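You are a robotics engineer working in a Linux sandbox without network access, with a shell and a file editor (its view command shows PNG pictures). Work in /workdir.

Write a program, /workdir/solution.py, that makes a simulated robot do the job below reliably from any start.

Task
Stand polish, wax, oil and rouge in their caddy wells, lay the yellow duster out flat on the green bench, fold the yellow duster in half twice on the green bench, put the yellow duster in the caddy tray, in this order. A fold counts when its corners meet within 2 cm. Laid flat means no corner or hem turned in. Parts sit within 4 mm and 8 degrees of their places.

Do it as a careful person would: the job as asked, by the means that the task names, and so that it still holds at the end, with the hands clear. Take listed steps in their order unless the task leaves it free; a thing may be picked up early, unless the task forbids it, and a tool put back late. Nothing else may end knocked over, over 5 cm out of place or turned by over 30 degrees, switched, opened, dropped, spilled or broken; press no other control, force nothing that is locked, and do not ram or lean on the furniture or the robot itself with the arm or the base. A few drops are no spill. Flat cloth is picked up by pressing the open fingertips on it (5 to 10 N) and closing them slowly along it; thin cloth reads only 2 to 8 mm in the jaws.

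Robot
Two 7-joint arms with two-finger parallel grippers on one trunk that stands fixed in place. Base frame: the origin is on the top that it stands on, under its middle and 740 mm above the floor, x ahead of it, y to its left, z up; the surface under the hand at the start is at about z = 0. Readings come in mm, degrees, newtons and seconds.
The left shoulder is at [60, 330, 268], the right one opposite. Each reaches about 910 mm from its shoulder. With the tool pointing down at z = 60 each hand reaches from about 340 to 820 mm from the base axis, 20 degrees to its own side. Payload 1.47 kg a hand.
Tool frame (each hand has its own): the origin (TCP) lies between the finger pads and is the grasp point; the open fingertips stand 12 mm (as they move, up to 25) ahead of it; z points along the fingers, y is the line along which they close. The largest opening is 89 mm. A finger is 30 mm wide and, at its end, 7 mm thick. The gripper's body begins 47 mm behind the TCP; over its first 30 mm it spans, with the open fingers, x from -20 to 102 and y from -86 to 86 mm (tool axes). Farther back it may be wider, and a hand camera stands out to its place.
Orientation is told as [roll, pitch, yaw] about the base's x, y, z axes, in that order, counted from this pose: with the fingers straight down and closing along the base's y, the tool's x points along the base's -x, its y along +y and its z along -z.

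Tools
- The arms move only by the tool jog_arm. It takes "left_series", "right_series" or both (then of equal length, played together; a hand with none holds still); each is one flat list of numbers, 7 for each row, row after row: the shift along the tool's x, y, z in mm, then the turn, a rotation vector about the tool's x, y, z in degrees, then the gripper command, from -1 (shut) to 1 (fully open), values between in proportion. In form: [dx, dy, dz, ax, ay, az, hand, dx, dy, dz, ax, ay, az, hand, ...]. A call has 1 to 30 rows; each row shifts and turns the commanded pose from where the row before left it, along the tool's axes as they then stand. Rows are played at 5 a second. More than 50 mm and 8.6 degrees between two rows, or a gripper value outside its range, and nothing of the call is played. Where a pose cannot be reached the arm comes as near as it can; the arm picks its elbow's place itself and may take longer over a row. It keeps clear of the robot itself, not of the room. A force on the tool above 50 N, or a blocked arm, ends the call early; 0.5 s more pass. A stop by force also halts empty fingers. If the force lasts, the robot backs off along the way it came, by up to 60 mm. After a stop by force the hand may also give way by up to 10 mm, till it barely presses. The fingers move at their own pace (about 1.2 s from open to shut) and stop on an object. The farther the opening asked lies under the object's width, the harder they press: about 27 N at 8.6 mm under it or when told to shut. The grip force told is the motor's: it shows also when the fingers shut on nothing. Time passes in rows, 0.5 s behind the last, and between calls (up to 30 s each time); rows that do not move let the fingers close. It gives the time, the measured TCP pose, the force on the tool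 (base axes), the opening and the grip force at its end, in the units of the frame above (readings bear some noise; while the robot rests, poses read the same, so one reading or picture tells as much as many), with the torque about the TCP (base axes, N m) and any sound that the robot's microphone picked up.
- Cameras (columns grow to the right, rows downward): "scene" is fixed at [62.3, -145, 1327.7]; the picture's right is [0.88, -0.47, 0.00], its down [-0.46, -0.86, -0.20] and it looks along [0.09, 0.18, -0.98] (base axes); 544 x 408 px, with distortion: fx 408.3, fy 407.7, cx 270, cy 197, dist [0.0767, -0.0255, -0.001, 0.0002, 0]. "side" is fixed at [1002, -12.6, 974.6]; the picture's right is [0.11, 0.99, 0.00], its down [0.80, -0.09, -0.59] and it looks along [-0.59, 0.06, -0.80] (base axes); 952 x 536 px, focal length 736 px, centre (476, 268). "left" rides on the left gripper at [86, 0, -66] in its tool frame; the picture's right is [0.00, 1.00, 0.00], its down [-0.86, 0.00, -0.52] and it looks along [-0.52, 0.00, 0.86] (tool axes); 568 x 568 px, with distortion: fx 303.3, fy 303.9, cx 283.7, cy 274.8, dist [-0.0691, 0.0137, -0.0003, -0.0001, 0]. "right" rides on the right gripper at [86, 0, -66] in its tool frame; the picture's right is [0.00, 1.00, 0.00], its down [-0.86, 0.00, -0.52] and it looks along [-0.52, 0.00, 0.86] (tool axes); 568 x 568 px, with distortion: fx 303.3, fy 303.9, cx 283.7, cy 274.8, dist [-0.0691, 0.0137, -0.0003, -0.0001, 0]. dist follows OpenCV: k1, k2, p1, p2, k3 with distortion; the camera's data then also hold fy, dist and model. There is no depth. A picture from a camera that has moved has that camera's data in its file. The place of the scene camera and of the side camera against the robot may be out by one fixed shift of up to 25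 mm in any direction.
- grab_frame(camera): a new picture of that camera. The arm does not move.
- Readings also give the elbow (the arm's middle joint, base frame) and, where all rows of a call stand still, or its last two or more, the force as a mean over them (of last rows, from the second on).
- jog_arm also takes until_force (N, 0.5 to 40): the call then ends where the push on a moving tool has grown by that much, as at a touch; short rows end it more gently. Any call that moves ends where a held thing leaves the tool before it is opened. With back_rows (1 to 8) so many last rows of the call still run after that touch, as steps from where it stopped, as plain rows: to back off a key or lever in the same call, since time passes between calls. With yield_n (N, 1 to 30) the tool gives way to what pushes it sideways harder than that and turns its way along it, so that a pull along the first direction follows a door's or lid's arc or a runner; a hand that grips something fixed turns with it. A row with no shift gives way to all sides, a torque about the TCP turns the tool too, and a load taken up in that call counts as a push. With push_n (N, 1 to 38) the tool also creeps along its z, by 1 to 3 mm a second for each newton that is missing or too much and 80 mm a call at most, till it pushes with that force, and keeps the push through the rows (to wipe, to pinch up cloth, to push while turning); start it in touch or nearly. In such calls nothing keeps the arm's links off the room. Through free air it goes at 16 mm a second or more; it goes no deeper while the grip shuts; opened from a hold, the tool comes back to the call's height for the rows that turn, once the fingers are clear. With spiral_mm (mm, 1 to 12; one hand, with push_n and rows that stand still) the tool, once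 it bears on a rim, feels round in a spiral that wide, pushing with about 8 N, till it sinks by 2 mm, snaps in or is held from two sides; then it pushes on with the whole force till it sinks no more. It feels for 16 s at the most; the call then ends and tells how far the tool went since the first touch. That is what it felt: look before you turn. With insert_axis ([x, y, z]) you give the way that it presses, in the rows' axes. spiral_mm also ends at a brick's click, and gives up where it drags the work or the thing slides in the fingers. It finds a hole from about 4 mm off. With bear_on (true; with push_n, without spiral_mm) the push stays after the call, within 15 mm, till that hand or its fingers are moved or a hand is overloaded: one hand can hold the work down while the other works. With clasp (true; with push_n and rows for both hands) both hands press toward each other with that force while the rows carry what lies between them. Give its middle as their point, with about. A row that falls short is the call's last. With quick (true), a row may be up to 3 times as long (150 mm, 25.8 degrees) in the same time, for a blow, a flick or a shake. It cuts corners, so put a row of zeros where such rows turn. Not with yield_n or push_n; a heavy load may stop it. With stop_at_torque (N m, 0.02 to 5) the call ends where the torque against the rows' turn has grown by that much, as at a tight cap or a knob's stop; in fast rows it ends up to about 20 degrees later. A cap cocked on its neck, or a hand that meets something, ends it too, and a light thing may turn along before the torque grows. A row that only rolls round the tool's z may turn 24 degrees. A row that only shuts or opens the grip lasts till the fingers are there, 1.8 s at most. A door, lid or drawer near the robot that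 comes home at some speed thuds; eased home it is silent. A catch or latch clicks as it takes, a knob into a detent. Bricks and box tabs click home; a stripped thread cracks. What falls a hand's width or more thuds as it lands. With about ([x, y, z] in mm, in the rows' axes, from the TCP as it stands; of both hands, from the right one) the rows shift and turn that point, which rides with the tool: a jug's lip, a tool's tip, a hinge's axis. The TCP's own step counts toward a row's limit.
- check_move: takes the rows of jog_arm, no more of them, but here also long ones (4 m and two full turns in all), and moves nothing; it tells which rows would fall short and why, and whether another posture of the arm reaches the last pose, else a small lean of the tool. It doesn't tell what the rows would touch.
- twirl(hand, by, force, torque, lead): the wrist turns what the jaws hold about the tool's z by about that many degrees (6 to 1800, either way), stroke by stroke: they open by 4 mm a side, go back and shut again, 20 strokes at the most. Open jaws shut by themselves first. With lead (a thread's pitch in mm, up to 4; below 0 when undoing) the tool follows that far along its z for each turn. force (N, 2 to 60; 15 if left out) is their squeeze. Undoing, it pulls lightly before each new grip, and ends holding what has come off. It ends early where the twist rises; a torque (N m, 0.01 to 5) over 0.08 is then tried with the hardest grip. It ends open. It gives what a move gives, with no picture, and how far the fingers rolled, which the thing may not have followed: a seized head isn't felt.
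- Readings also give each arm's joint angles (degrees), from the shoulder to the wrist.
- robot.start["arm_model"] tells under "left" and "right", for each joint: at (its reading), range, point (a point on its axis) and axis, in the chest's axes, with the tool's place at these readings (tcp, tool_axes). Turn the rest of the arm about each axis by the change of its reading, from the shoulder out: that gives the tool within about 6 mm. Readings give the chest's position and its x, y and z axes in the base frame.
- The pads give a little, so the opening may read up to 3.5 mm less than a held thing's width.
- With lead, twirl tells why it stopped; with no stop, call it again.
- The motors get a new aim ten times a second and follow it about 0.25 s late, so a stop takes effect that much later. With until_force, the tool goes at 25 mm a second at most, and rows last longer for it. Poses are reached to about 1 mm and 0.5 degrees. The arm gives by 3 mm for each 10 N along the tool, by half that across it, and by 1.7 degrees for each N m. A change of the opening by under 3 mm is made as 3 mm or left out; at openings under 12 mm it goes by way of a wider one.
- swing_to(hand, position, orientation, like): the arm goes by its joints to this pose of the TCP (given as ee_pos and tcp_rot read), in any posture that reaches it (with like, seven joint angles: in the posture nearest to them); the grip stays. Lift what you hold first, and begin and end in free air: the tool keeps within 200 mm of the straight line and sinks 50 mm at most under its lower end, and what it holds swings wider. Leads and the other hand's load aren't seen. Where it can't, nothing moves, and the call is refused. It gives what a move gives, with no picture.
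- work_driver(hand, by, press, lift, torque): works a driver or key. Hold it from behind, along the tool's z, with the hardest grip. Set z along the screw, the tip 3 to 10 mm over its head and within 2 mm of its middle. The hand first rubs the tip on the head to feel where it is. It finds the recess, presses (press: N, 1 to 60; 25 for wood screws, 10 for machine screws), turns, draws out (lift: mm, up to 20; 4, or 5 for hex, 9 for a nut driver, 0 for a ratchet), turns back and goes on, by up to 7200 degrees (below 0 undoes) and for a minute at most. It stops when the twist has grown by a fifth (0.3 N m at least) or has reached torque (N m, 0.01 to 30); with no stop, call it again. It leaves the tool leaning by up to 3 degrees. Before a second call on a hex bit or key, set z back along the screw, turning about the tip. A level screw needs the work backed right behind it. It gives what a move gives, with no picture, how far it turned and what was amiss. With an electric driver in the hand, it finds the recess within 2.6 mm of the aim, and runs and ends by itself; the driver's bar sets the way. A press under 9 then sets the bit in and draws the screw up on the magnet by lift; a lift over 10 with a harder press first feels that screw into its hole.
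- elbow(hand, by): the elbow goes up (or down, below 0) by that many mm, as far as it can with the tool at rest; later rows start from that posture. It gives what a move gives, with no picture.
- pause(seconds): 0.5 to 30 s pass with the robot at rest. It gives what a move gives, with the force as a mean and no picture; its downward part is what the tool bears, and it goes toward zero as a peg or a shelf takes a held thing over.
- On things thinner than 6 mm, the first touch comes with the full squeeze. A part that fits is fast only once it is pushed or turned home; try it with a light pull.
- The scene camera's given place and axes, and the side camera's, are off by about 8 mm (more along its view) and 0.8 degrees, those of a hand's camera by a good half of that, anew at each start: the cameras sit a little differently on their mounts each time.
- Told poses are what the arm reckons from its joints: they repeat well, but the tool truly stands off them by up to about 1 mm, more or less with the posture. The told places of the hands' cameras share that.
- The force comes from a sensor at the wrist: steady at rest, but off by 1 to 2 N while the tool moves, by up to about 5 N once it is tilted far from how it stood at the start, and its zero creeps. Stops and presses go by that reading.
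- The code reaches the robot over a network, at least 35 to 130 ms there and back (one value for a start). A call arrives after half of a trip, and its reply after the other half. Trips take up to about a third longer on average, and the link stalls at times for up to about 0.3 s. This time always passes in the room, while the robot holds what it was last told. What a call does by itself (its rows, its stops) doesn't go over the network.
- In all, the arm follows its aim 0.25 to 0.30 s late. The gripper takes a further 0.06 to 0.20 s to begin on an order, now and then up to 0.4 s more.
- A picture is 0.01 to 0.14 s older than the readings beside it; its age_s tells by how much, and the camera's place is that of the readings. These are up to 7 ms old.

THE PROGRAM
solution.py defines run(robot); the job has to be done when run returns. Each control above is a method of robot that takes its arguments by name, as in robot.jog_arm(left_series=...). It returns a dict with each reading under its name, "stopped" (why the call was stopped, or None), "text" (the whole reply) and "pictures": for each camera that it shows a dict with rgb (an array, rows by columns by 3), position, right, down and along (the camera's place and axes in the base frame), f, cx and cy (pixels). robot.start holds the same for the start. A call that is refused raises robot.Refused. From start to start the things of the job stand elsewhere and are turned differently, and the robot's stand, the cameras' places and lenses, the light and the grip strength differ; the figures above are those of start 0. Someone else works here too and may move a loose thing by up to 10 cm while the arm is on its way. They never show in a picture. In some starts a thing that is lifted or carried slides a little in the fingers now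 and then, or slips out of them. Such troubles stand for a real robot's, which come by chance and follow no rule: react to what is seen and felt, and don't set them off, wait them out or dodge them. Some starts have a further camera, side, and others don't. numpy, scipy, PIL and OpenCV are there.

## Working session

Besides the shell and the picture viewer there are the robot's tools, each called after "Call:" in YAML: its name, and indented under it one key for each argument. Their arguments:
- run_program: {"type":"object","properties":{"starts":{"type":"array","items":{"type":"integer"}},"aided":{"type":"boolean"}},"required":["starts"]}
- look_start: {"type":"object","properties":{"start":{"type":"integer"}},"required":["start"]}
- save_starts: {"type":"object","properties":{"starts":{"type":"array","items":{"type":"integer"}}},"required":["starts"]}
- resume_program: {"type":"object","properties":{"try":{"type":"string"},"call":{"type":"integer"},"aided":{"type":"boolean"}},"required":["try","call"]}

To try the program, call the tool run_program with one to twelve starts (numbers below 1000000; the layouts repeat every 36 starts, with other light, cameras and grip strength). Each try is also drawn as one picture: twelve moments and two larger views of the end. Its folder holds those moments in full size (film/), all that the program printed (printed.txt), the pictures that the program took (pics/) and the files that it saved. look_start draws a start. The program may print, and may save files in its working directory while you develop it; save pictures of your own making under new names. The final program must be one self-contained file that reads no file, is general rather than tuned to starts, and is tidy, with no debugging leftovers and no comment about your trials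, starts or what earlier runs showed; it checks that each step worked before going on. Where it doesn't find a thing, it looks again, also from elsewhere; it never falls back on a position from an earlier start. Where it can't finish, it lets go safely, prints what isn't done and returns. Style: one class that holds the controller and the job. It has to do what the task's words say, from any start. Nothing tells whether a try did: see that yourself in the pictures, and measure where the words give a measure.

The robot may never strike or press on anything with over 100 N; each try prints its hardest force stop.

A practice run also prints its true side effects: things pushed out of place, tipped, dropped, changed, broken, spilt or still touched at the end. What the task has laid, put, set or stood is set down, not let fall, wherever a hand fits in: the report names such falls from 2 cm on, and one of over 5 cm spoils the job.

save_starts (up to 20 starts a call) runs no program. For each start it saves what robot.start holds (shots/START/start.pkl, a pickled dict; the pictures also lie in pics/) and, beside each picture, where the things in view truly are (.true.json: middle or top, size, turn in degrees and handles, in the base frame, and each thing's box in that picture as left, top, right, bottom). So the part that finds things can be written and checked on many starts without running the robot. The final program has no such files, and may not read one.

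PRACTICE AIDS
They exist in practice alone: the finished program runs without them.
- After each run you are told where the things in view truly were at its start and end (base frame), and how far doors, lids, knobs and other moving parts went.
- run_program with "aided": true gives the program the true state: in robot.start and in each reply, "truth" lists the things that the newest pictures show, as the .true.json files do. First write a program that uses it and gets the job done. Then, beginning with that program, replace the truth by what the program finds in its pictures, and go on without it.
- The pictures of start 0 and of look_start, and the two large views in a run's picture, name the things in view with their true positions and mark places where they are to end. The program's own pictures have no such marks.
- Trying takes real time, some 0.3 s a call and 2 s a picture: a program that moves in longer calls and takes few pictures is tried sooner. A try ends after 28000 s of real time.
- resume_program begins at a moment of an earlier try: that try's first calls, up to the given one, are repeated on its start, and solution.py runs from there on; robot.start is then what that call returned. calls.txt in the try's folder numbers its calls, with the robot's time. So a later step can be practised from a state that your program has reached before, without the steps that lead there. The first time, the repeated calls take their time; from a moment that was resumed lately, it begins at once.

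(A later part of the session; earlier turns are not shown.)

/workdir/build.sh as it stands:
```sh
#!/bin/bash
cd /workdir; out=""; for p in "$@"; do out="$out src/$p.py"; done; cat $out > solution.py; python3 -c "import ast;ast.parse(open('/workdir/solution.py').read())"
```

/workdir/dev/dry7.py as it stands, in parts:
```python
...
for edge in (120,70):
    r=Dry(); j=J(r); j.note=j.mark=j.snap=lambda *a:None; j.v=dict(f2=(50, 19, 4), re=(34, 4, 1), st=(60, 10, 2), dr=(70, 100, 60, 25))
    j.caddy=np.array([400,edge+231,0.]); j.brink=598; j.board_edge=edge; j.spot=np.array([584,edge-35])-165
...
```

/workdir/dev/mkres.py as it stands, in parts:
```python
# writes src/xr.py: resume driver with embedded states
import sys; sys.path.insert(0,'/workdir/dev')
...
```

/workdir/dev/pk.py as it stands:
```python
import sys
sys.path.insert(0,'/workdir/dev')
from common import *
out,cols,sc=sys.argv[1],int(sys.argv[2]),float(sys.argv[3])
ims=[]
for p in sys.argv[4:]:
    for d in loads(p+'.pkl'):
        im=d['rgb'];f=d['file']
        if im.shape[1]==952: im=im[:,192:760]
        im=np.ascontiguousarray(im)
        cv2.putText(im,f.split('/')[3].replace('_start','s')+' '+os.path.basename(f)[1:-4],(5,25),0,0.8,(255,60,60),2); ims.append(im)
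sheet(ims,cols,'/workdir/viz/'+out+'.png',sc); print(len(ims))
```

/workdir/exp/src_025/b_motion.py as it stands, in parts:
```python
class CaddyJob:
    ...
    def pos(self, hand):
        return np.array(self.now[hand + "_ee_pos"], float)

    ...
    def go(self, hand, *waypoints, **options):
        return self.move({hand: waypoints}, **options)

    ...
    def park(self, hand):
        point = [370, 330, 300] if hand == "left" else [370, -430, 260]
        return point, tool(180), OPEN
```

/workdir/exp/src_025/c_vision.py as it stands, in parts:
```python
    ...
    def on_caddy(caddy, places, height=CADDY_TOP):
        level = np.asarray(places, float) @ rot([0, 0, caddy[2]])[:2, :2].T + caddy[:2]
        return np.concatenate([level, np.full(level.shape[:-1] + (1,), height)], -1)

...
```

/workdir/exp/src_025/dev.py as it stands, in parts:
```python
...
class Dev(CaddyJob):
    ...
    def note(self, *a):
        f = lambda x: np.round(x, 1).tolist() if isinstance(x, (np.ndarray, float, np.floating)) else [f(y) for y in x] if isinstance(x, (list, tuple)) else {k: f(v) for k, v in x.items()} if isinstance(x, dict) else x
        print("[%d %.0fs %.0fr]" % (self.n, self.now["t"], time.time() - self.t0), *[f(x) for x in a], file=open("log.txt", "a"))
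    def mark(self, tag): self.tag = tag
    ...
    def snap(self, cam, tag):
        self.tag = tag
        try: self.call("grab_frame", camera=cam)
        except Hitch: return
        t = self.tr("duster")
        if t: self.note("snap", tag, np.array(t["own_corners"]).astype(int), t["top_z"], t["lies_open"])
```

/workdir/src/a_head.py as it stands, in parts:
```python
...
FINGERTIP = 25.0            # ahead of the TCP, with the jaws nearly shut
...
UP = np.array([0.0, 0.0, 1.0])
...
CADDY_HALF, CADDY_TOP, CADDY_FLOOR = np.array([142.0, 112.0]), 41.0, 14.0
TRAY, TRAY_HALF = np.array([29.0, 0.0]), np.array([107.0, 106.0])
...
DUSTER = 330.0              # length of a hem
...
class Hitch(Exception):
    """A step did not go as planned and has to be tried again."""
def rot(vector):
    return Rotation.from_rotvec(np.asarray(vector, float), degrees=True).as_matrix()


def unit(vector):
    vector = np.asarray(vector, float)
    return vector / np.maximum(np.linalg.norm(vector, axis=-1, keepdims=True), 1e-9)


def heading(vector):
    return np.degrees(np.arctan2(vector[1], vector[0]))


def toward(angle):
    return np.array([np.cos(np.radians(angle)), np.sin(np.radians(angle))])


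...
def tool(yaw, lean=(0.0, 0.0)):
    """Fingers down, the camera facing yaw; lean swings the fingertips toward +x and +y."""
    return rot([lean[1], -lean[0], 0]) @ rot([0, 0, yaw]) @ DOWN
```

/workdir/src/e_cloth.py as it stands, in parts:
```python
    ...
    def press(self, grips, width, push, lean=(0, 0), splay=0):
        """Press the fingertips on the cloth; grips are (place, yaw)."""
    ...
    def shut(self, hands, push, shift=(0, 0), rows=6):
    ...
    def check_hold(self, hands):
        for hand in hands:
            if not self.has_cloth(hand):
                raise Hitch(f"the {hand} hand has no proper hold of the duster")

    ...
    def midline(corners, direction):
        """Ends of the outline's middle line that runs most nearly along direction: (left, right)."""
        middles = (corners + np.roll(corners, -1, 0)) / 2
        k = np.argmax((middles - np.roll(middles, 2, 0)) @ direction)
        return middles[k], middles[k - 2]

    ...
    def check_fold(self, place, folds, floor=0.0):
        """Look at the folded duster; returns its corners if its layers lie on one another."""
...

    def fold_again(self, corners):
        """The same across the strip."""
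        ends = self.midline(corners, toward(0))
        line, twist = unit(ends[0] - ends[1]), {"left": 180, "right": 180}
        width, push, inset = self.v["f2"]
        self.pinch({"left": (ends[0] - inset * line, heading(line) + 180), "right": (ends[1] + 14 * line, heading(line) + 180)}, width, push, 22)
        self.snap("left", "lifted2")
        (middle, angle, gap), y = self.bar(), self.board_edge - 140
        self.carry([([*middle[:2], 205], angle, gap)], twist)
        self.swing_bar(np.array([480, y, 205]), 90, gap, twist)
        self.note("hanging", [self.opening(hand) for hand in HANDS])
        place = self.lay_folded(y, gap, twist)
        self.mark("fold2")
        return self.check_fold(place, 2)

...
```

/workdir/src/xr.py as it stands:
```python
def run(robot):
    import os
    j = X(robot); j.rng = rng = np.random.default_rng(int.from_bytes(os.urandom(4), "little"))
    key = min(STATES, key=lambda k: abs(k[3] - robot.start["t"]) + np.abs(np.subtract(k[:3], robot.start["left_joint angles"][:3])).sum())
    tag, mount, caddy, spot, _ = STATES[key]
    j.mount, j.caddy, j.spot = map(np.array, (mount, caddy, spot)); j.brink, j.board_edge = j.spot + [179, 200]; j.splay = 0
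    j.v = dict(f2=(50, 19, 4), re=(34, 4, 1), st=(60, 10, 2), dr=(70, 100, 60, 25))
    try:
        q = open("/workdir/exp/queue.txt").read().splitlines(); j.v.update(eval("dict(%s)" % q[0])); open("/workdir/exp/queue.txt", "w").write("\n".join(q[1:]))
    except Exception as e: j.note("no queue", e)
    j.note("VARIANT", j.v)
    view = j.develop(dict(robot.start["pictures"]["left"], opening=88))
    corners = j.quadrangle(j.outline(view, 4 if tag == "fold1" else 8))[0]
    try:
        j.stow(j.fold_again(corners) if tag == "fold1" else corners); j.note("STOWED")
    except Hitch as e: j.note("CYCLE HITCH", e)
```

View /workdir/viz/a.png

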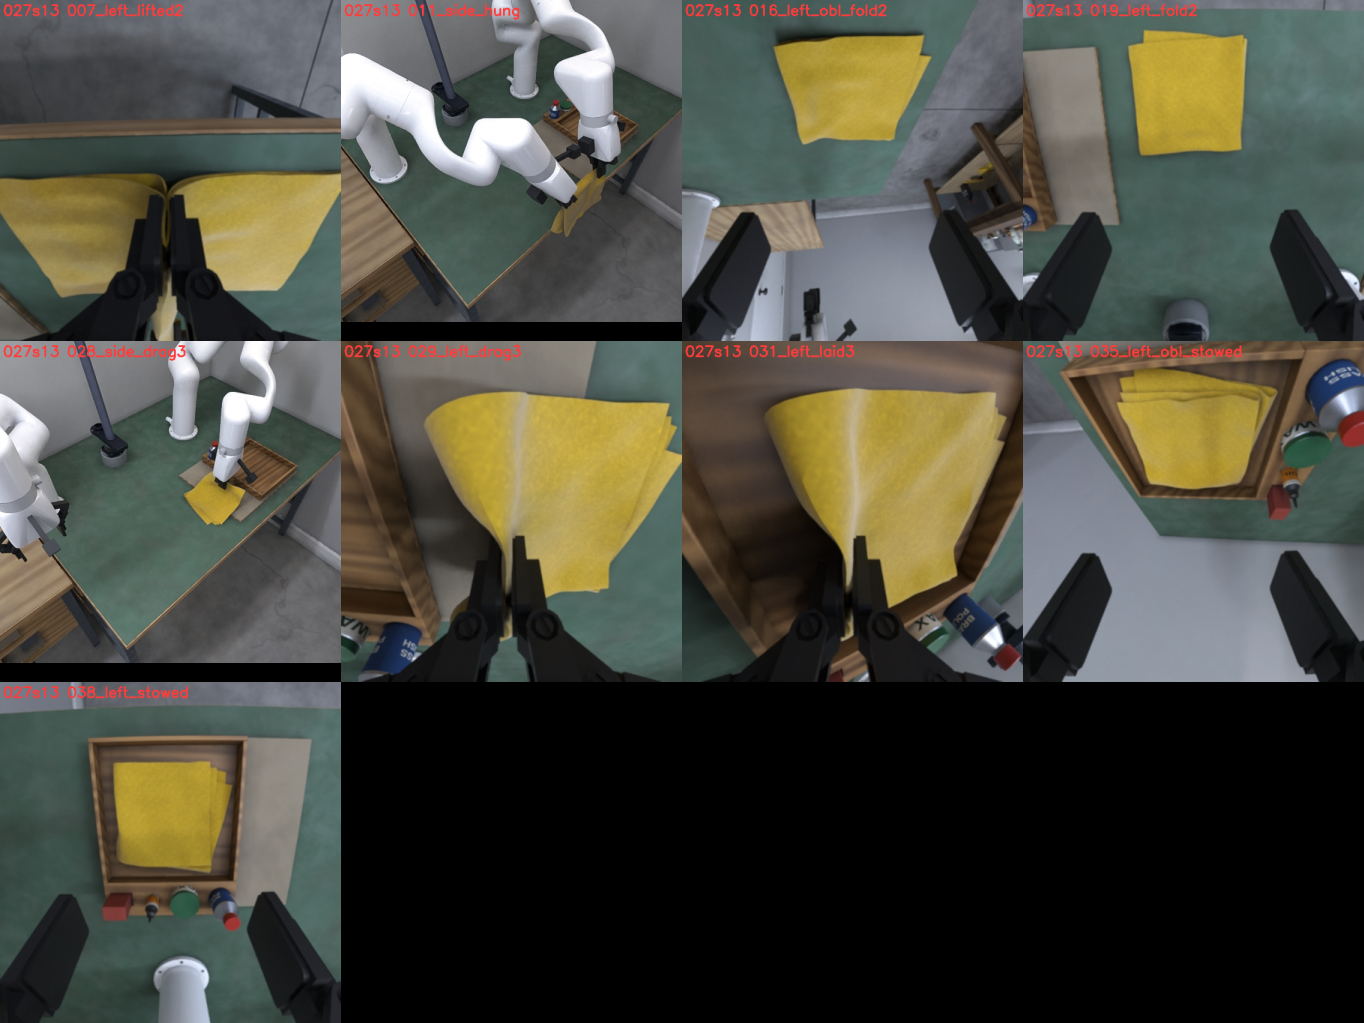

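```bash
cd /workdir; cp src/e_cloth.py exp/e_cloth_027.py; python3 - <<'E'
p='src/e_cloth.py'; s=open(p).read()
i=s.index("    def fold_again(self")
s=s[:i]+'''    def scoop(self, hand, edge, inward):
        """Take all layers by an edge: one finger stands on them and the other sweeps in from the bare bench.

        Returns how far from the edge the fingertips have them.
        """
        width, push, lean = self.v["st"]
        yaw = (heading(inward) + 90) % 180 + 90 * np.sign(90 - (heading(inward) + 90) % 180) + 90
        yaw = (heading(inward) + 180) % 180 + 90
        self.press({hand: (edge + inward * (width / 2 - 6), yaw)}, width, push, lean * inward)
        self.shut([hand], push, inward * (width - 8) / 2, 12)
        self.snap(hand, "scooped")
        return width - 6

    @staticmethod
    def tips_at(place, height, way, lean):
        """The pose with the fingertips at this place, closing along the way and trailing behind by lean."""
        axes = tool(heading(way) + 90, -lean * way)
        return np.array([*place, height]) - FINGERTIP * axes[:, 2], axes

    def lay_rim(self, hand, place, height, way):
        """Let the rim that stands in the jaws fall forward, and take the hand off it."""
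        lean, width = self.v["rel"]
        point, axes = self.tips_at(place, height, way, lean)
        self.go(hand, (point, axes), step=10)
        self.check_hold([hand])
        self.snap(hand, "laid")
        self.grip[hand] = 2.0
        self.go(hand, (point + [*(width / 2 * way), 3], None, width, 4), (None, None, None, 2),
                (point + [*(60 * way), 45],), (point + [*(60 * way), 130],), step=12)

    def fold_again(self, corners):
        """Lay the strip's right end on its left end."""
        end, start = self.midline(corners, toward(90))
        way, half = unit(end - start), np.linalg.norm(end - start) / 2
        self.go("left", self.park("left"))
        radius = half - self.scoop("right", start, way)
        rise, height, short = self.v["arc"]
        self.go("right", *(self.tips_at(start + (half - radius * np.cos(angle)) * way, height + rise * radius * np.sin(angle), way, 12 * angle)
                           for angle in np.radians(range(40, 170, 20))), step=15)
        self.lay_rim("right", start + (half + radius - short) * way, height, way)
        self.mark("fold2")
        return self.check_fold(end - half / 2 * way, 2)

    def stow(self, corners):
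        """Take the folded duster by its open end and trail it over the tray's wall."""
        end, fold = self.midline(corners, toward(90))
        way = toward(90 + self.caddy[2])
        depth = self.scoop("left", end, unit(fold - end))
        low, high = self.v["dr"]

        def at(y):
            return self.on_caddy(self.caddy, TRAY + [0, y])[:2]

        self.go("left", *(self.tips_at(at(y), height, way, lean) for y, height, lean in (
            (-250, low + 9, 15), (-170, high, 25), (-70, high, 25), (0, CADDY_FLOOR + 25, 30))), step=15)
        self.lay_rim("left", at(DUSTER / 4 + 4 - depth), CADDY_FLOOR + 14, way)
        self.mark("stowed")
        corners = self.check_fold(at(0), 2, CADDY_FLOOR)
        if np.any(np.abs((corners - at(0)) @ rot([0, 0, self.caddy[2]])[:2, :2]) > TRAY_HALF + 4):
            raise Hitch("the duster is not within the tray")
'''
s=s.replace('''        yaw = (heading(inward) + 90) % 180 + 90 * np.sign(90 - (heading(inward) + 90) % 180) + 90
        yaw = (heading(inward) + 180) % 180 + 90
''','''        yaw = heading(inward) % 180 + 90
''')
open(p,'w').write(s)
p='src/xr.py'; s=open(p).read()
s=s.replace("f2=(50, 19, 4), re=(34, 4, 1), st=(60, 10, 2), dr=(70, 100, 60, 25)","st=(60, 10, 2), dr=(25, 70), rel=(35, 20), arc=(0.7, 12, 3)")
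open(p,'w').write(s)
E
cd dev; sed -i -e "s/j.v=dict(f2=.*/j.v=dict(st=(60, 10, 2), dr=(25, 70), rel=(35, 20), arc=(0.7, 12, 3))/" dry7.py; python3 dry7.py | grep -vE "^(left|near)$"; cd ..;  printf 'a=1\n' > exp/queue.txt; ./build.sh a_head b_motion c_vision c2_parts d_parts e_cloth dev xb xs xr
```

```text
('f2', 'right') 30 ([473.0, 97.0, 70.0], 53, 638, 54) ([473.0, 105.0, 162.0], 61, 657, 54)
```

Call:
resume_program:
  try: "025_start13"
  call: 184
  aided: true

```text
start 13: the program ran to its end; ended at 456 s after 13 calls; force stops 0; side effects: none; picture: runs/028_start13/film.png
truly, at the start (base frame, mm): small oil bottle middle [512.0, 170.0, 53.0], turned 90.0 degrees; brass polish bottle middle [366.0, 156.0, 57.0], turned -159.0 degrees; wax tin middle [533.0, 103.0, 30.0], turned -108.0 degrees; red rouge bar middle [438.0, 134.0, 44.0], turned -45.0 degrees; yellow duster middle [378.0, -71.0, 21.0], its own corners [[414.0, -21.0, 2.0], [493.0, -63.0, 1.0], [342.0, -51.0, 44.0], [289.0, -4.0, 1.0]], 22% lying open; green bench top [200.0, 195.0, 0.0], turned -90.0 degrees; caddy tray top [429.0, 351.0, 14.0], turned 90.0 degrees; oak polishing caddy middle [400.0, 351.0, 25.0], turned 90.0 degrees; polishing board middle [400.0, 295.0, 5.0], turned 90.0 degrees
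truly, at the end (base frame, mm): small oil bottle middle [291.0, 381.0, 58.0], turned -166.0 degrees; brass polish bottle middle [290.0, 266.0, 62.0], turned -9.0 degrees; wax tin middle [292.0, 328.0, 39.0], turned 55.0 degrees; red rouge bar middle [292.0, 436.0, 49.0], turned 90.0 degrees; yellow duster middle [489.0, 0.0, 5.0], its own corners [[560.0, 89.0, 3.0], [568.0, 80.0, 3.0], [569.0, 82.0, 1.0], [565.0, 64.0, 19.0]], 25% lying open; green bench top [200.0, 195.0, 0.0], turned -90.0 degrees; caddy tray top [429.0, 351.0, 14.0], turned 90.0 degrees; polishing board middle [400.0, 295.0, 5.0], turned 90.0 degrees; oak polishing caddy middle [400.0, 351.0, 25.0], turned 90.0 degrees
```

```bash
cd /workdir; cat runs/028_start13/log.txt | cut -c1-250; python3 dev/pk.py a 4 0.6 '028_start13/p*'
```

```text
[0 430s 0r] VARIANT {'st': [60, 10, 2], 'dr': [25, 70], 'rel': [35, 20], 'arc': [0.7, 12, 3], 'a': 1}
[7 444s 42r] pinched [['right', [485.1, -199.1, 26.8], [-0.1, -2.6, 8.5], 3.2]]
[8 445s 48r] lifted [3.2]
[9 445s 50r] snap scooped [[549, -237, 53], [568, 80, 3], [569, 82, 1], [540, -243, 20]] 63.0 0.4
[12 452s 91r] snap laid [[552, 6, 23], [568, 80, 3], [569, 82, 1], [556, 0, 8]] 44.0 0.2
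[13 456s 105r] CYCLE HITCH the right hand fell short
2
```

View /workdir/viz/a.png

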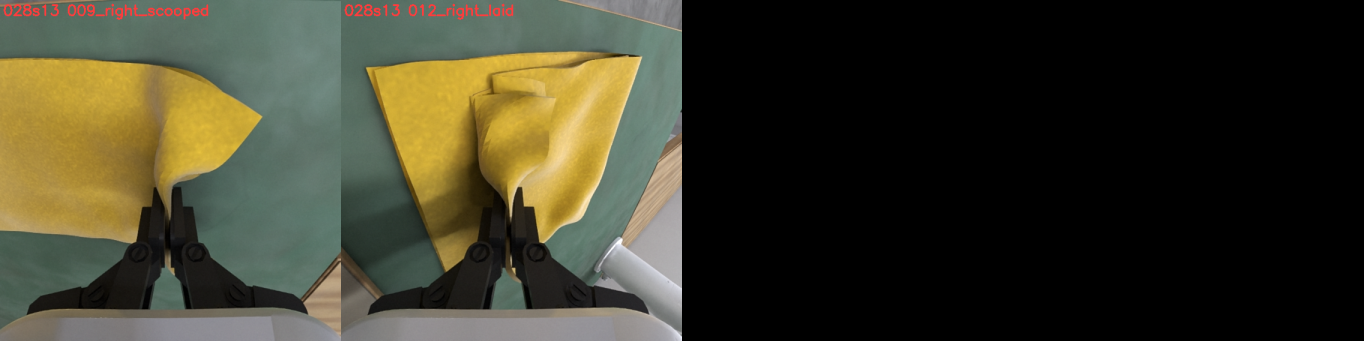

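```bash
cd /workdir; ls runs/028_start13/film; tail -2 runs/028_start13/moves.txt | cut -c1-400; python3 - <<'E'
from PIL import Image
im=Image.open('/workdir/runs/028_start13/film.png'); print(im.size)
E
```

```text
00_429s.png
01_429s.png
02_429s.png
03_452s.png
04_452s.png
05_452s.png
06_452s.png
07_452s.png
08_452s.png
09_456s.png
10_456s.png
11_456s.png
11 451.9 jog_arm None ([370.5, 329.7, 299.5], [49.6, -43.9, -35.5, 134.2, -23.8, 84.0, 24.8], [-27.9, 481.1, 509.0], 88.9, [-0.1, 0.1, -0.1]) ([483.9, 43.2, 33.0], [74.3, 63.5, -41.6, 67.3, 12.3, 84.7, 40.0], [169.1, -70.0, 363.9], 3.2, [-0.4, 0.2, -0.4])
13 455.7 jog_arm None ([370.6, 329.7, 299.5], [49.6, -43.9, -35.5, 134.2, -23.7, 84.0, 24.8], [-27.9, 481.1, 509.0], 88.9, [0.0, 0.1, 0.1]) ([483.8, 99.4, 97.3], [60.1, 77.5, -37.0, 20.3, 12.0, 112.2, 44.7], [234.1, -90.2, 291.0], 19.4, [-0.2, 0.0, -0.7])
(1280, 1000)
```

View /workdir/runs/028_start13/film.png

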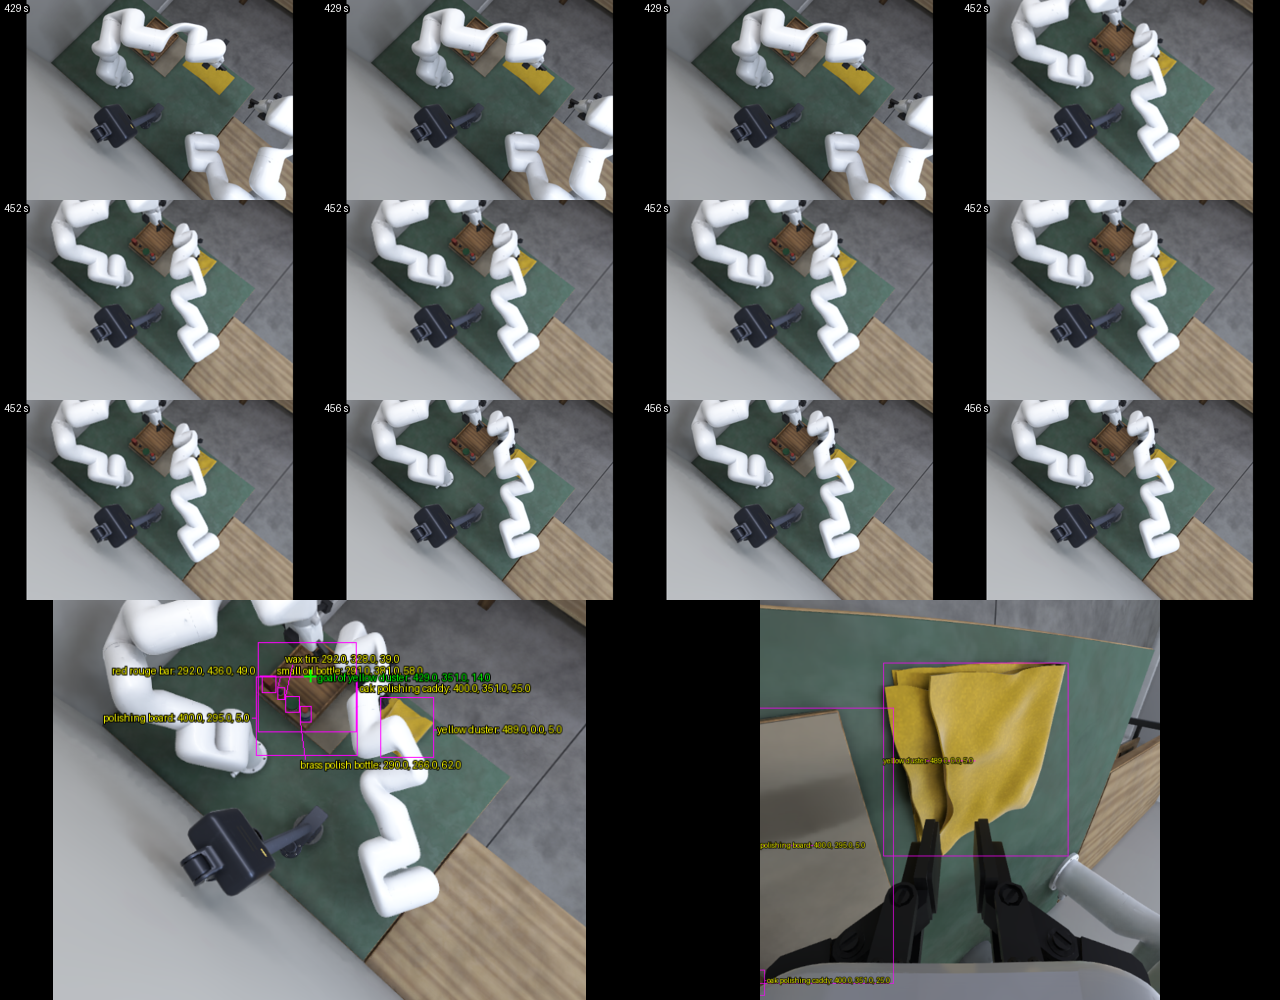

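```bash
cd /workdir; python3 - <<'E'
p='src/e_cloth.py'; s=open(p).read()
i=s.index("    def lay_rim(self"); k=s.index("    def stow(self")
s=s[:i]+'''    def lay_rim(self, hand, place, height, way):
        """Let the rim that stands in the jaws fall forward, and take the hand off it."""
        lean, width, rise = self.v["rel"]
        point, axes = self.tips_at(place, height, way, lean)
        self.go(hand, (point, axes), step=10)
        self.check_hold([hand])
        self.snap(hand, "laid")
        self.grip[hand] = 2.0
        self.go(hand, (point + [*(width / 2 * way), 3], None, width, 4), (None, None, None, 2),
                (point + [*(55 * way), rise],), (point + [*(65 * way), 130],), step=12)

    def fold_again(self, corners):
        """Lay the strip's right end on its left end."""
        end, start = self.midline(corners, toward(90))
        way, half = unit(end - start), np.linalg.norm(end - start) / 2
        radius = half - self.scoop("left", start, way)
        rise, height, short, most = self.v["arc"]
        self.go("left", *(self.tips_at(start + (half - radius * toward(angle)[0]) * way, height + rise * radius * toward(angle)[1], way,
                                       np.interp(angle, (20, 80, 130, 170), (0, most, most, self.v["rel"][0])))
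                          for angle in range(40, 170, 20)), step=15)
        self.lay_rim("left", start + (half + radius - short) * way, height, way)
        self.mark("fold2")
        return self.check_fold(end - half / 2 * way, 2)

'''+s[k:]
open(p,'w').write(s)
p='src/xr.py'; s=open(p).read()
s=s.replace("rel=(35, 20), arc=(0.7, 12, 3)","rel=(45, 18, 20), arc=(0.7, 16, 3, 60), stop=0")
s=s.replace('''j.stow(j.fold_again(corners) if tag == "fold1" else corners); j.note("STOWED")''','''corners = j.fold_again(corners) if tag == "fold1" else corners
        if not j.v["stop"]: j.stow(corners); j.note("STOWED")''')
open(p,'w').write(s)
E
cd dev; sed -i -e "s/j.v=dict(st=.*/j.v=dict(st=(60, 10, 2), dr=(25, 70), rel=(45, 18, 20), arc=(0.7, 16, 3, 60))/" dry7.py; python3 dry7.py | grep -vE "^(left|near)$"; cd ..;  printf 'st=(60,10,2)\nst=(42,10,2)\n' > exp/queue.txt; ./build.sh a_head b_motion c_vision c2_parts d_parts e_cloth dev xb xs xr
```

```text
('f2', 'left') 87 ([462.0, -254.0, 158.0], 64, 648, 56) ([473.0, -274.0, 130.0], 58, 672, 56)
```

Call:
resume_program:
  try: "025_start13"
  call: 184
  aided: true

```text
start 13: the program ran to its end; ended at 495 s after 34 calls; force stops 0; side effects: none; picture: runs/029_start13/film.png
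truly, at the start (base frame, mm): small oil bottle middle [512.0, 170.0, 53.0], turned 90.0 degrees; brass polish bottle middle [366.0, 156.0, 57.0], turned -159.0 degrees; wax tin middle [533.0, 103.0, 30.0], turned -108.0 degrees; red rouge bar middle [438.0, 134.0, 44.0], turned -45.0 degrees; yellow duster middle [378.0, -71.0, 21.0], its own corners [[414.0, -21.0, 2.0], [493.0, -63.0, 1.0], [342.0, -51.0, 44.0], [289.0, -4.0, 1.0]], 22% lying open; green bench top [200.0, 195.0, 0.0], turned -90.0 degrees; caddy tray top [429.0, 351.0, 14.0], turned 90.0 degrees; oak polishing caddy middle [400.0, 351.0, 25.0], turned 90.0 degrees; polishing board middle [400.0, 295.0, 5.0], turned 90.0 degrees
truly, at the end (base frame, mm): small oil bottle middle [293.0, 389.0, 58.0], turned -164.0 degrees; brass polish bottle middle [296.0, 274.0, 62.0], turned -7.0 degrees; wax tin middle [295.0, 336.0, 39.0], turned 57.0 degrees; red rouge bar middle [291.0, 444.0, 49.0], turned 92.0 degrees; yellow duster middle [436.0, 366.0, 20.0], its own corners [[498.0, 465.0, 18.0], [507.0, 446.0, 15.0], [510.0, 409.0, 15.0], [506.0, 447.0, 23.0]], 26% lying open; green bench top [200.0, 195.0, 0.0], turned -90.0 degrees; caddy tray top [432.0, 364.0, 14.0], turned 92.0 degrees; oak polishing caddy middle [403.0, 363.0, 25.0], turned 92.0 degrees; polishing board middle [400.0, 295.0, 5.0], turned 90.0 degrees
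```

Call:
resume_program:
  try: "025_start13"
  call: 184
  aided: true

```text
start 13: the program ran to its end; ended at 498 s after 33 calls; force stops 0; side effects: none; picture: runs/030_start13/film.png
truly, at the start (base frame, mm): small oil bottle middle [512.0, 170.0, 53.0], turned 90.0 degrees; brass polish bottle middle [366.0, 156.0, 57.0], turned -159.0 degrees; wax tin middle [533.0, 103.0, 30.0], turned -108.0 degrees; red rouge bar middle [438.0, 134.0, 44.0], turned -45.0 degrees; yellow duster middle [378.0, -71.0, 21.0], its own corners [[414.0, -21.0, 2.0], [493.0, -63.0, 1.0], [342.0, -51.0, 44.0], [289.0, -4.0, 1.0]], 22% lying open; green bench top [200.0, 195.0, 0.0], turned -90.0 degrees; caddy tray top [429.0, 351.0, 14.0], turned 90.0 degrees; oak polishing caddy middle [400.0, 351.0, 25.0], turned 90.0 degrees; polishing board middle [400.0, 295.0, 5.0], turned 90.0 degrees
truly, at the end (base frame, mm): small oil bottle middle [292.0, 388.0, 58.0], turned -164.0 degrees; brass polish bottle middle [295.0, 272.0, 62.0], turned -7.0 degrees; wax tin middle [295.0, 335.0, 39.0], turned 57.0 degrees; red rouge bar middle [291.0, 443.0, 49.0], turned 92.0 degrees; yellow duster middle [436.0, 282.0, 23.0], its own corners [[463.0, 436.0, 15.0], [520.0, 139.0, 10.0], [509.0, 115.0, 10.0], [418.0, 330.0, 24.0]], 45% lying open; green bench top [200.0, 195.0, 0.0], turned -90.0 degrees; caddy tray top [431.0, 362.0, 14.0], turned 92.0 degrees; oak polishing caddy middle [402.0, 361.0, 25.0], turned 92.0 degrees; polishing board middle [400.0, 295.0, 5.0], turned 90.0 degrees
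```

```bash
cd /workdir; cat runs/029_start13/log.txt runs/030_start13/log.txt | cut -c1-250; python3 dev/pk.py a 4 0.6 '029_start13/p*' '030_start13/p*'
```

```text
[0 430s 0r] VARIANT {'st': [60, 10, 2], 'dr': [25, 70], 'rel': [45, 18, 20], 'arc': [0.7, 16, 3, 60], 'stop': 0}
[5 440s 35r] pinched [['left', [482.7, -203.7, 26.4], [-0.3, -2.5, 9.4], 4.3]]
[6 441s 41r] lifted [3.6]
[7 441s 43r] snap scooped [[546, -248, 34], [567, 77, 3], [568, 79, 1], [540, -244, 15]] 58.0 0.5
[10 447s 88r] snap laid [[562, 38, 24], [568, 77, 3], [568, 79, 1], [559, 4, 20]] 45.0 0.3
[17 461s 126r] TRUE fold2 [[551, 89, 13], [568, 77, 3], [568, 79, 1], [565, 66, 9]] 28.0 26.0 max 27.2
[17 461s 126r] folded [[405.6, -83.5], [577.8, -86.0], [564.9, 82.2], [399.5, 74.0]] excess [-7.4, 0.5, 3.7, 7.2] blunt 6.2 wavy 7.6
[23 472s 174r] pinched [['left', [488.8, 27.9, 27.6], [0.4, 2.5, 8.5], 7.9]]
[24 473s 180r] lifted [7.9]
[25 473s 182r] snap scooped [[555, 56, 73], [554, 63, 25], [553, 67, 22], [569, 32, 60]] 79.0 0.2
[28 481s 246r] snap laid [[490, 432, 32], [502, 411, 15], [505, 377, 15], [507, 411, 33]] 66.0 0.2
[34 495s 290r] TRUE stowed [[498, 465, 18], [507, 446, 15], [510, 409, 15], [506, 447, 23]] 40.0 26.0 max 57.3
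[34 495s 290r] folded [[354.1, 283.5], [524.7, 285.2], [500.5, 461.6], [338.2, 442.9]] excess [-4.9, -1.6, 5.6, 13.1] blunt 4.0 wavy 8.7
[34 495s 290r] CYCLE HITCH the duster is not within the tray
[0 430s 0r] VARIANT {'st': [42, 10, 2], 'dr': [25, 70], 'rel': [45, 18, 20], 'arc': [0.7, 16, 3, 60], 'stop': 0}
[5 441s 40r] pinched [['left', [483.6, -221.6, 26.5], [1.3, -2.2, 9.3], 4.3]]
[6 442s 45r] lifted [4.0]
[7 442s 47r] snap scooped [[552, -255, 26], [565, 73, 3], [565, 76, 1], [552, -255, 1]] 55.0 0.5
[10 450s 100r] snap laid [[559, 51, 25], [564, 73, 3], [565, 76, 1], [473, -38, 15]] 50.0 0.2
[16 463s 133r] TRUE fold2 [[557, 47, 25], [564, 73, 3], [565, 76, 1], [473, -36, 11]] 36.0 25.0 max 145.3
[16 463s 133r] folded [[398.6, -65.7], [568.1, -87.7], [562.4, 69.4], [397.7, 82.5]] excess [-16.8, -7.9, 0.2, 5.9] blunt 5.0 wavy 11.8
[22 475s 193r] pinched [['left', [482.8, 44.6, 29.2], [0.2, 2.9, 8.9], 5.0]]
[23 476s 199r] lifted [4.3]
[24 476s 201r] snap scooped [[553, 59, 70], [563, 69, 3], [564, 73, 1], [468, -31, 7]] 70.0 0.2
[27 484s 252r] snap laid [[455, 409, 15], [518, 132, 10], [508, 108, 7], [415, 324, 35]] 54.0 0.4
[33 498s 286r] TRUE stowed [[463, 436, 15], [520, 139, 10], [509, 115, 10], [418, 330, 24]] 54.0 45.0 max 324.3
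[33 498s 286r] folded [[338.8, 225.3], [520.4, 216.4], [483.2, 443.0], [375.7, 448.9]] excess [-57.3, 16.9, 61.6, 64.7] blunt 10.3 wavy 23.7
[33 498s 286r] CYCLE HITCH the duster's corners do not meet
16
```

View /workdir/viz/a.png

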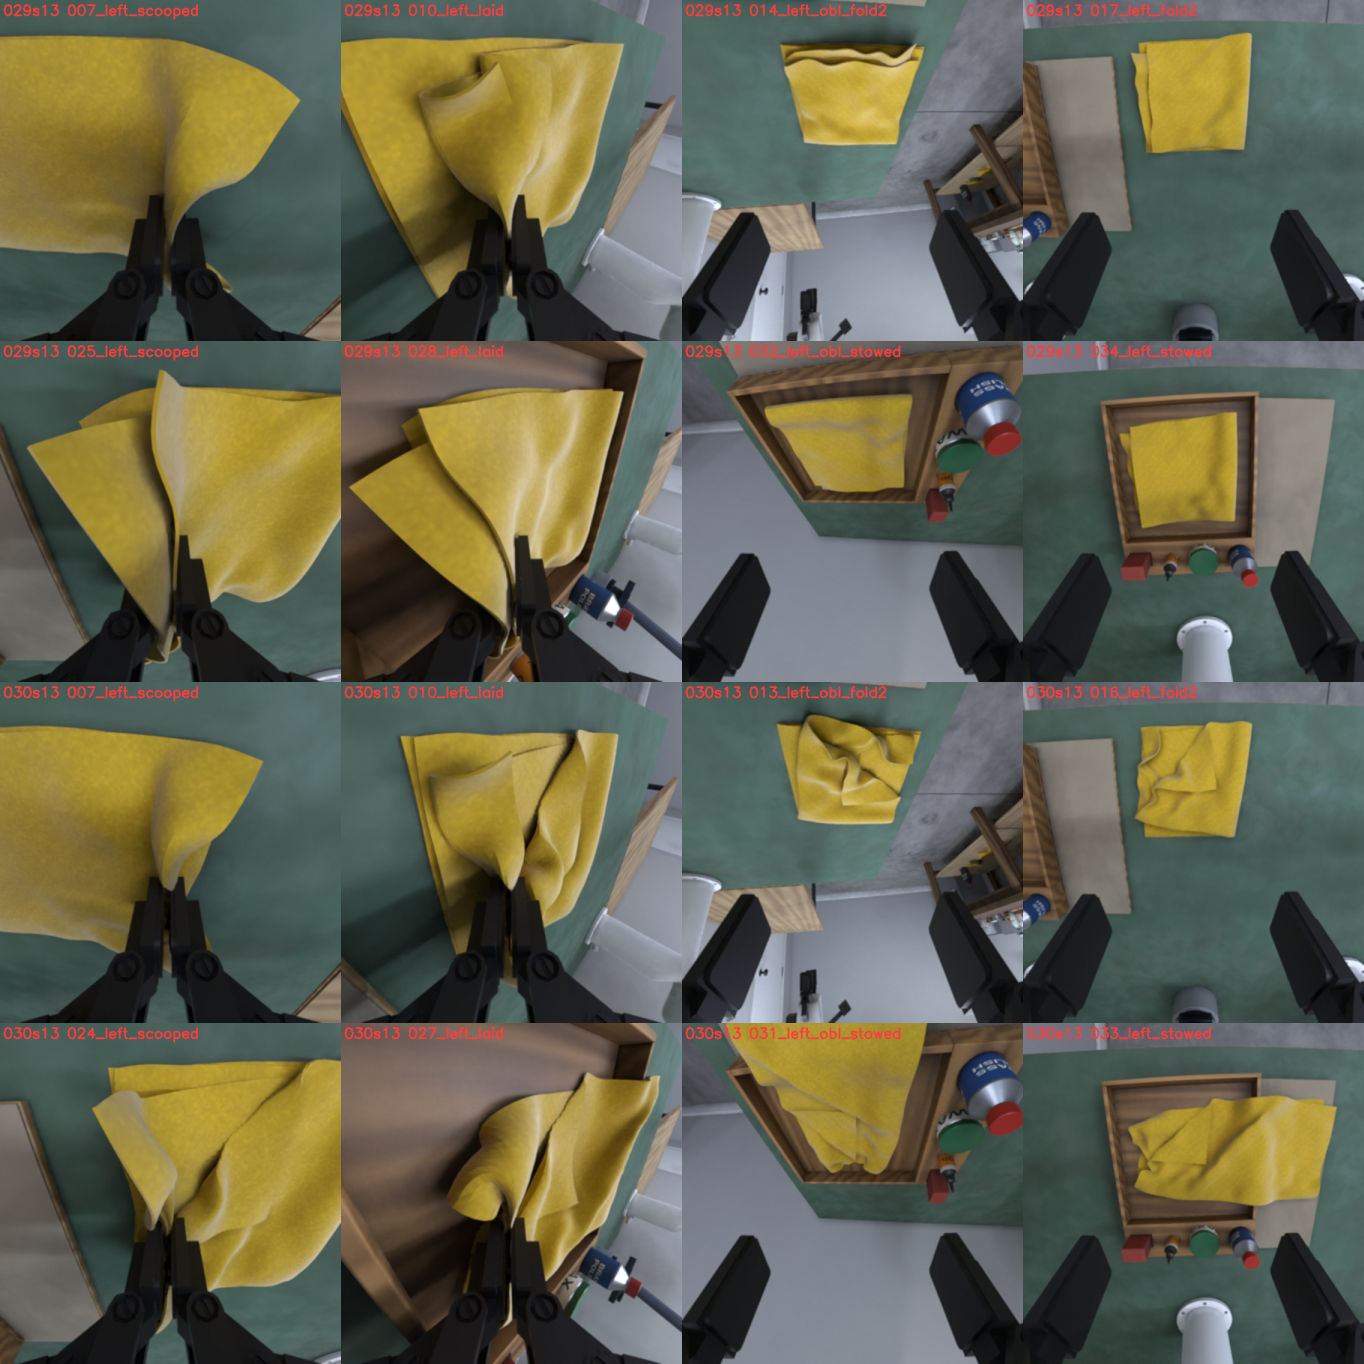

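```bash
cd /workdir; cp src/e_cloth.py exp/e_cloth_030.py; python3 - <<'E'
s=open('exp/e_cloth_027.py').read()
i=s.index("    def stow(self")
s=s[:i]+'''    def turn_packet(self, corners):
        """Slide the folded duster round under the fingertips until its fold faces the tray."""
        near, far = self.midline(corners, toward(180))
        middle, angle = (near + far) / 2, heading(far - near)
        width, push, toward_corner = self.v["tw"]
        offset = toward_corner * toward(angle + 45)
        self.press({"left": (middle + offset, angle + 315)}, width, push)
        goal = np.array([self.on_caddy(self.caddy, TRAY)[0], self.board_edge - 115])
        turn, height = self.caddy[2] - 90 - angle, self.pos("left")[2]
        self.go("left", *(([*(middle + share * (goal - middle) + toward_corner * toward(angle + 45 + share * turn)), height],
                           tool(angle + 315 + share * turn), None, 4) for share in np.linspace(0.2, 1, 5)), (None, None, None, 2), push_n=push)
        self.go("left", (self.pos("left") + 50 * UP,), yield_n=30)
        self.mark("turned")
        return self.check_fold(goal, 2)

    @staticmethod
    def tips_at(place, height, way, lean):
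        """The pose with the fingertips at this place, closing along the way and trailing behind by lean."""
        axes = tool(heading(way) + 90, -lean * way)
        return np.array([*place, height]) - FINGERTIP * axes[:, 2], axes

    def stow(self, corners):
        """Take the folded duster by its fold and trail it over the tray's wall."""
        fold, tail = self.midline(self.turn_packet(corners), toward(90))
        inward, (width, push, lean) = unit(tail - fold), self.v["st"]
        self.press({"left": (fold + inward * (width / 2 - 6), heading(inward) + 270)}, width, push, lean * inward)
        self.shut(["left"], push, inward * (width - 8) / 2, 12)
        self.snap("left", "scooped")
        way, (low, high, slant) = toward(90 + self.caddy[2]), self.v["dr"]

        def at(y):
            return self.on_caddy(self.caddy, TRAY + [0, y])[:2]

        end = DUSTER / 4 + 10 - width
        self.go("left", self.tips_at(at(-250), low + 9, way, slant), step=15)
        self.snap("left", "drag")
        self.go("left", *(self.tips_at(at(y), height, way, slant) for y, height in ((-170, high), (-70, high), (0, 45), (end, 28))), step=15)
        self.check_hold(["left"])
        self.snap("left", "laid")
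        point = self.pos("left")
        self.grip["left"] = 2.0
        self.go("left", (point + [*(12 * way), 3], None, 28, 4), (None, None, None, 2), (point + [*(35 * way), 40],), (point + [*(35 * way), 120],), step=15)
        self.mark("stowed")
        corners = self.check_fold(at(0), 2, CADDY_FLOOR)
        if np.any(np.abs((corners - at(0)) @ rot([0, 0, self.caddy[2]])[:2, :2]) > TRAY_HALF + 4):
            raise Hitch("the duster is not within the tray")
'''
open('src/e_cloth.py','w').write(s)
p='src/xr.py'; s=open(p).read()
import re
s=re.sub(r"j.v = dict\(.*", "j.v = dict(f2=(60, 12, 6), tw=(80, 6, 40), st=(60, 10, 2), dr=(25, 70, 25), stop=0)", s)
open(p,'w').write(s)
E
cd dev; sed -i -e "s/j.v=dict(st=.*/j.v=dict(f2=(60, 12, 6), tw=(80, 6, 40), st=(60, 10, 2), dr=(25, 70, 25), stop=0)/" dry7.py; python3 dry7.py | grep -vE "^(left|near)$"; cd ..;  printf 'a=1\n' > exp/queue.txt; ./build.sh a_head b_motion c_vision c2_parts d_parts e_cloth dev xb xs xr
```

```text
('stow', 'left') 36 ([501.0, 8.0, 130.0], 71, 483, 171) ([501.0, 8.0, 130.0], 71, 483, 171)
('stow', 'left') 42 ([495.0, -43.0, 135.0], 70, 508, 169) ([501.0, -42.0, 130.0], 68, 513, 175)
```

Call:
resume_program:
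  try: "025_start3"
  call: 243
  aided: true

```text
start 3: the program ran to its end; ended at 619 s after 27 calls; force stops 0; side effects: none; picture: runs/031_start3/film.png
truly, at the start (base frame, mm): small oil bottle middle [512.0, 170.0, 53.0], turned 90.0 degrees; brass polish bottle middle [352.0, 49.0, 19.0], turned 4.0 degrees; wax tin middle [424.0, 106.0, 31.0], turned 97.0 degrees; red rouge bar middle [411.0, 173.0, 44.0], turned 69.0 degrees; yellow duster middle [410.0, -100.0, 23.0], its own corners [[452.0, -49.0, 1.0], [522.0, -132.0, 1.0], [368.0, -64.0, 40.0], [334.0, 2.0, 9.0]], 21% lying open; green bench top [200.0, 195.0, 0.0], turned -90.0 degrees; caddy tray top [429.0, 351.0, 14.0], turned 90.0 degrees; oak polishing caddy middle [400.0, 351.0, 25.0], turned 90.0 degrees; polishing board middle [400.0, 295.0, 5.0], turned 90.0 degrees
truly, at the end (base frame, mm): small oil bottle middle [292.0, 381.0, 58.0], turned -164.0 degrees; brass polish bottle middle [292.0, 265.0, 62.0], turned -180.0 degrees; wax tin middle [292.0, 328.0, 39.0], turned -126.0 degrees; red rouge bar middle [292.0, 435.0, 49.0], turned 90.0 degrees; yellow duster middle [431.0, 337.0, 22.0], its own corners [[520.0, 270.0, 15.0], [522.0, 278.0, 16.0], [496.0, 248.0, 15.0], [493.0, 247.0, 26.0]], 26% lying open; green bench top [200.0, 195.0, 0.0], turned -90.0 degrees; caddy tray top [429.0, 351.0, 14.0], turned 90.0 degrees; oak polishing caddy middle [400.0, 351.0, 25.0], turned 90.0 degrees; polishing board middle [400.0, 295.0, 5.0], turned 90.0 degrees
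```

```bash
cd /workdir; cat runs/031_start3/log.txt | cut -c1-250; python3 dev/pk.py a 4 0.6 '031_start3/p*'
```

```text
[0 569s 0r] VARIANT {'f2': [60, 12, 6], 'tw': [80, 6, 40], 'st': [60, 10, 2], 'dr': [25, 70, 25], 'stop': 0, 'a': 1}
[11 590s 50r] TRUE turned [[519, -77, 1], [518, -75, 4], [508, -69, 1], [505, -77, 4]] 22.0 27.0 max 14.3
[11 590s 50r] folded [[351.6, -91.2], [518.2, -79.1], [509.2, 91.7], [345.3, 80.2]] excess [-0.7, 2.1, 6.1, 6.5] blunt 10.8 wavy 8.8
[16 600s 85r] pinched [['left', [433.1, 35.1, 27.9], [1.1, 2.0, 9.2], 3.6]]
[17 601s 91r] lifted [3.6]
[18 601s 93r] snap scooped [[521, -75, 1], [520, -69, 3], [510, -68, 1], [507, -77, 3]] 70.0 0.2
[20 603s 108r] snap drag [[513, -9, 1], [514, 0, 2], [500, -15, 1], [496, -22, 8]] 67.0 0.2
[22 608s 139r] snap laid [[520, 270, 15], [522, 279, 16], [497, 248, 15], [494, 247, 26]] 62.0 0.2
[27 619s 163r] TRUE stowed [[520, 270, 15], [522, 278, 16], [496, 248, 15], [493, 247, 26]] 53.0 26.0 max 43.6
[27 619s 163r] folded [[332.1, 267.1], [490.5, 243.6], [505.5, 410.1], [357.2, 421.2]] excess [-16.3, -8.8, -4.8, 2.3] blunt 5.2 wavy 27.1
[27 619s 163r] CYCLE HITCH the duster's corners do not meet
7
```

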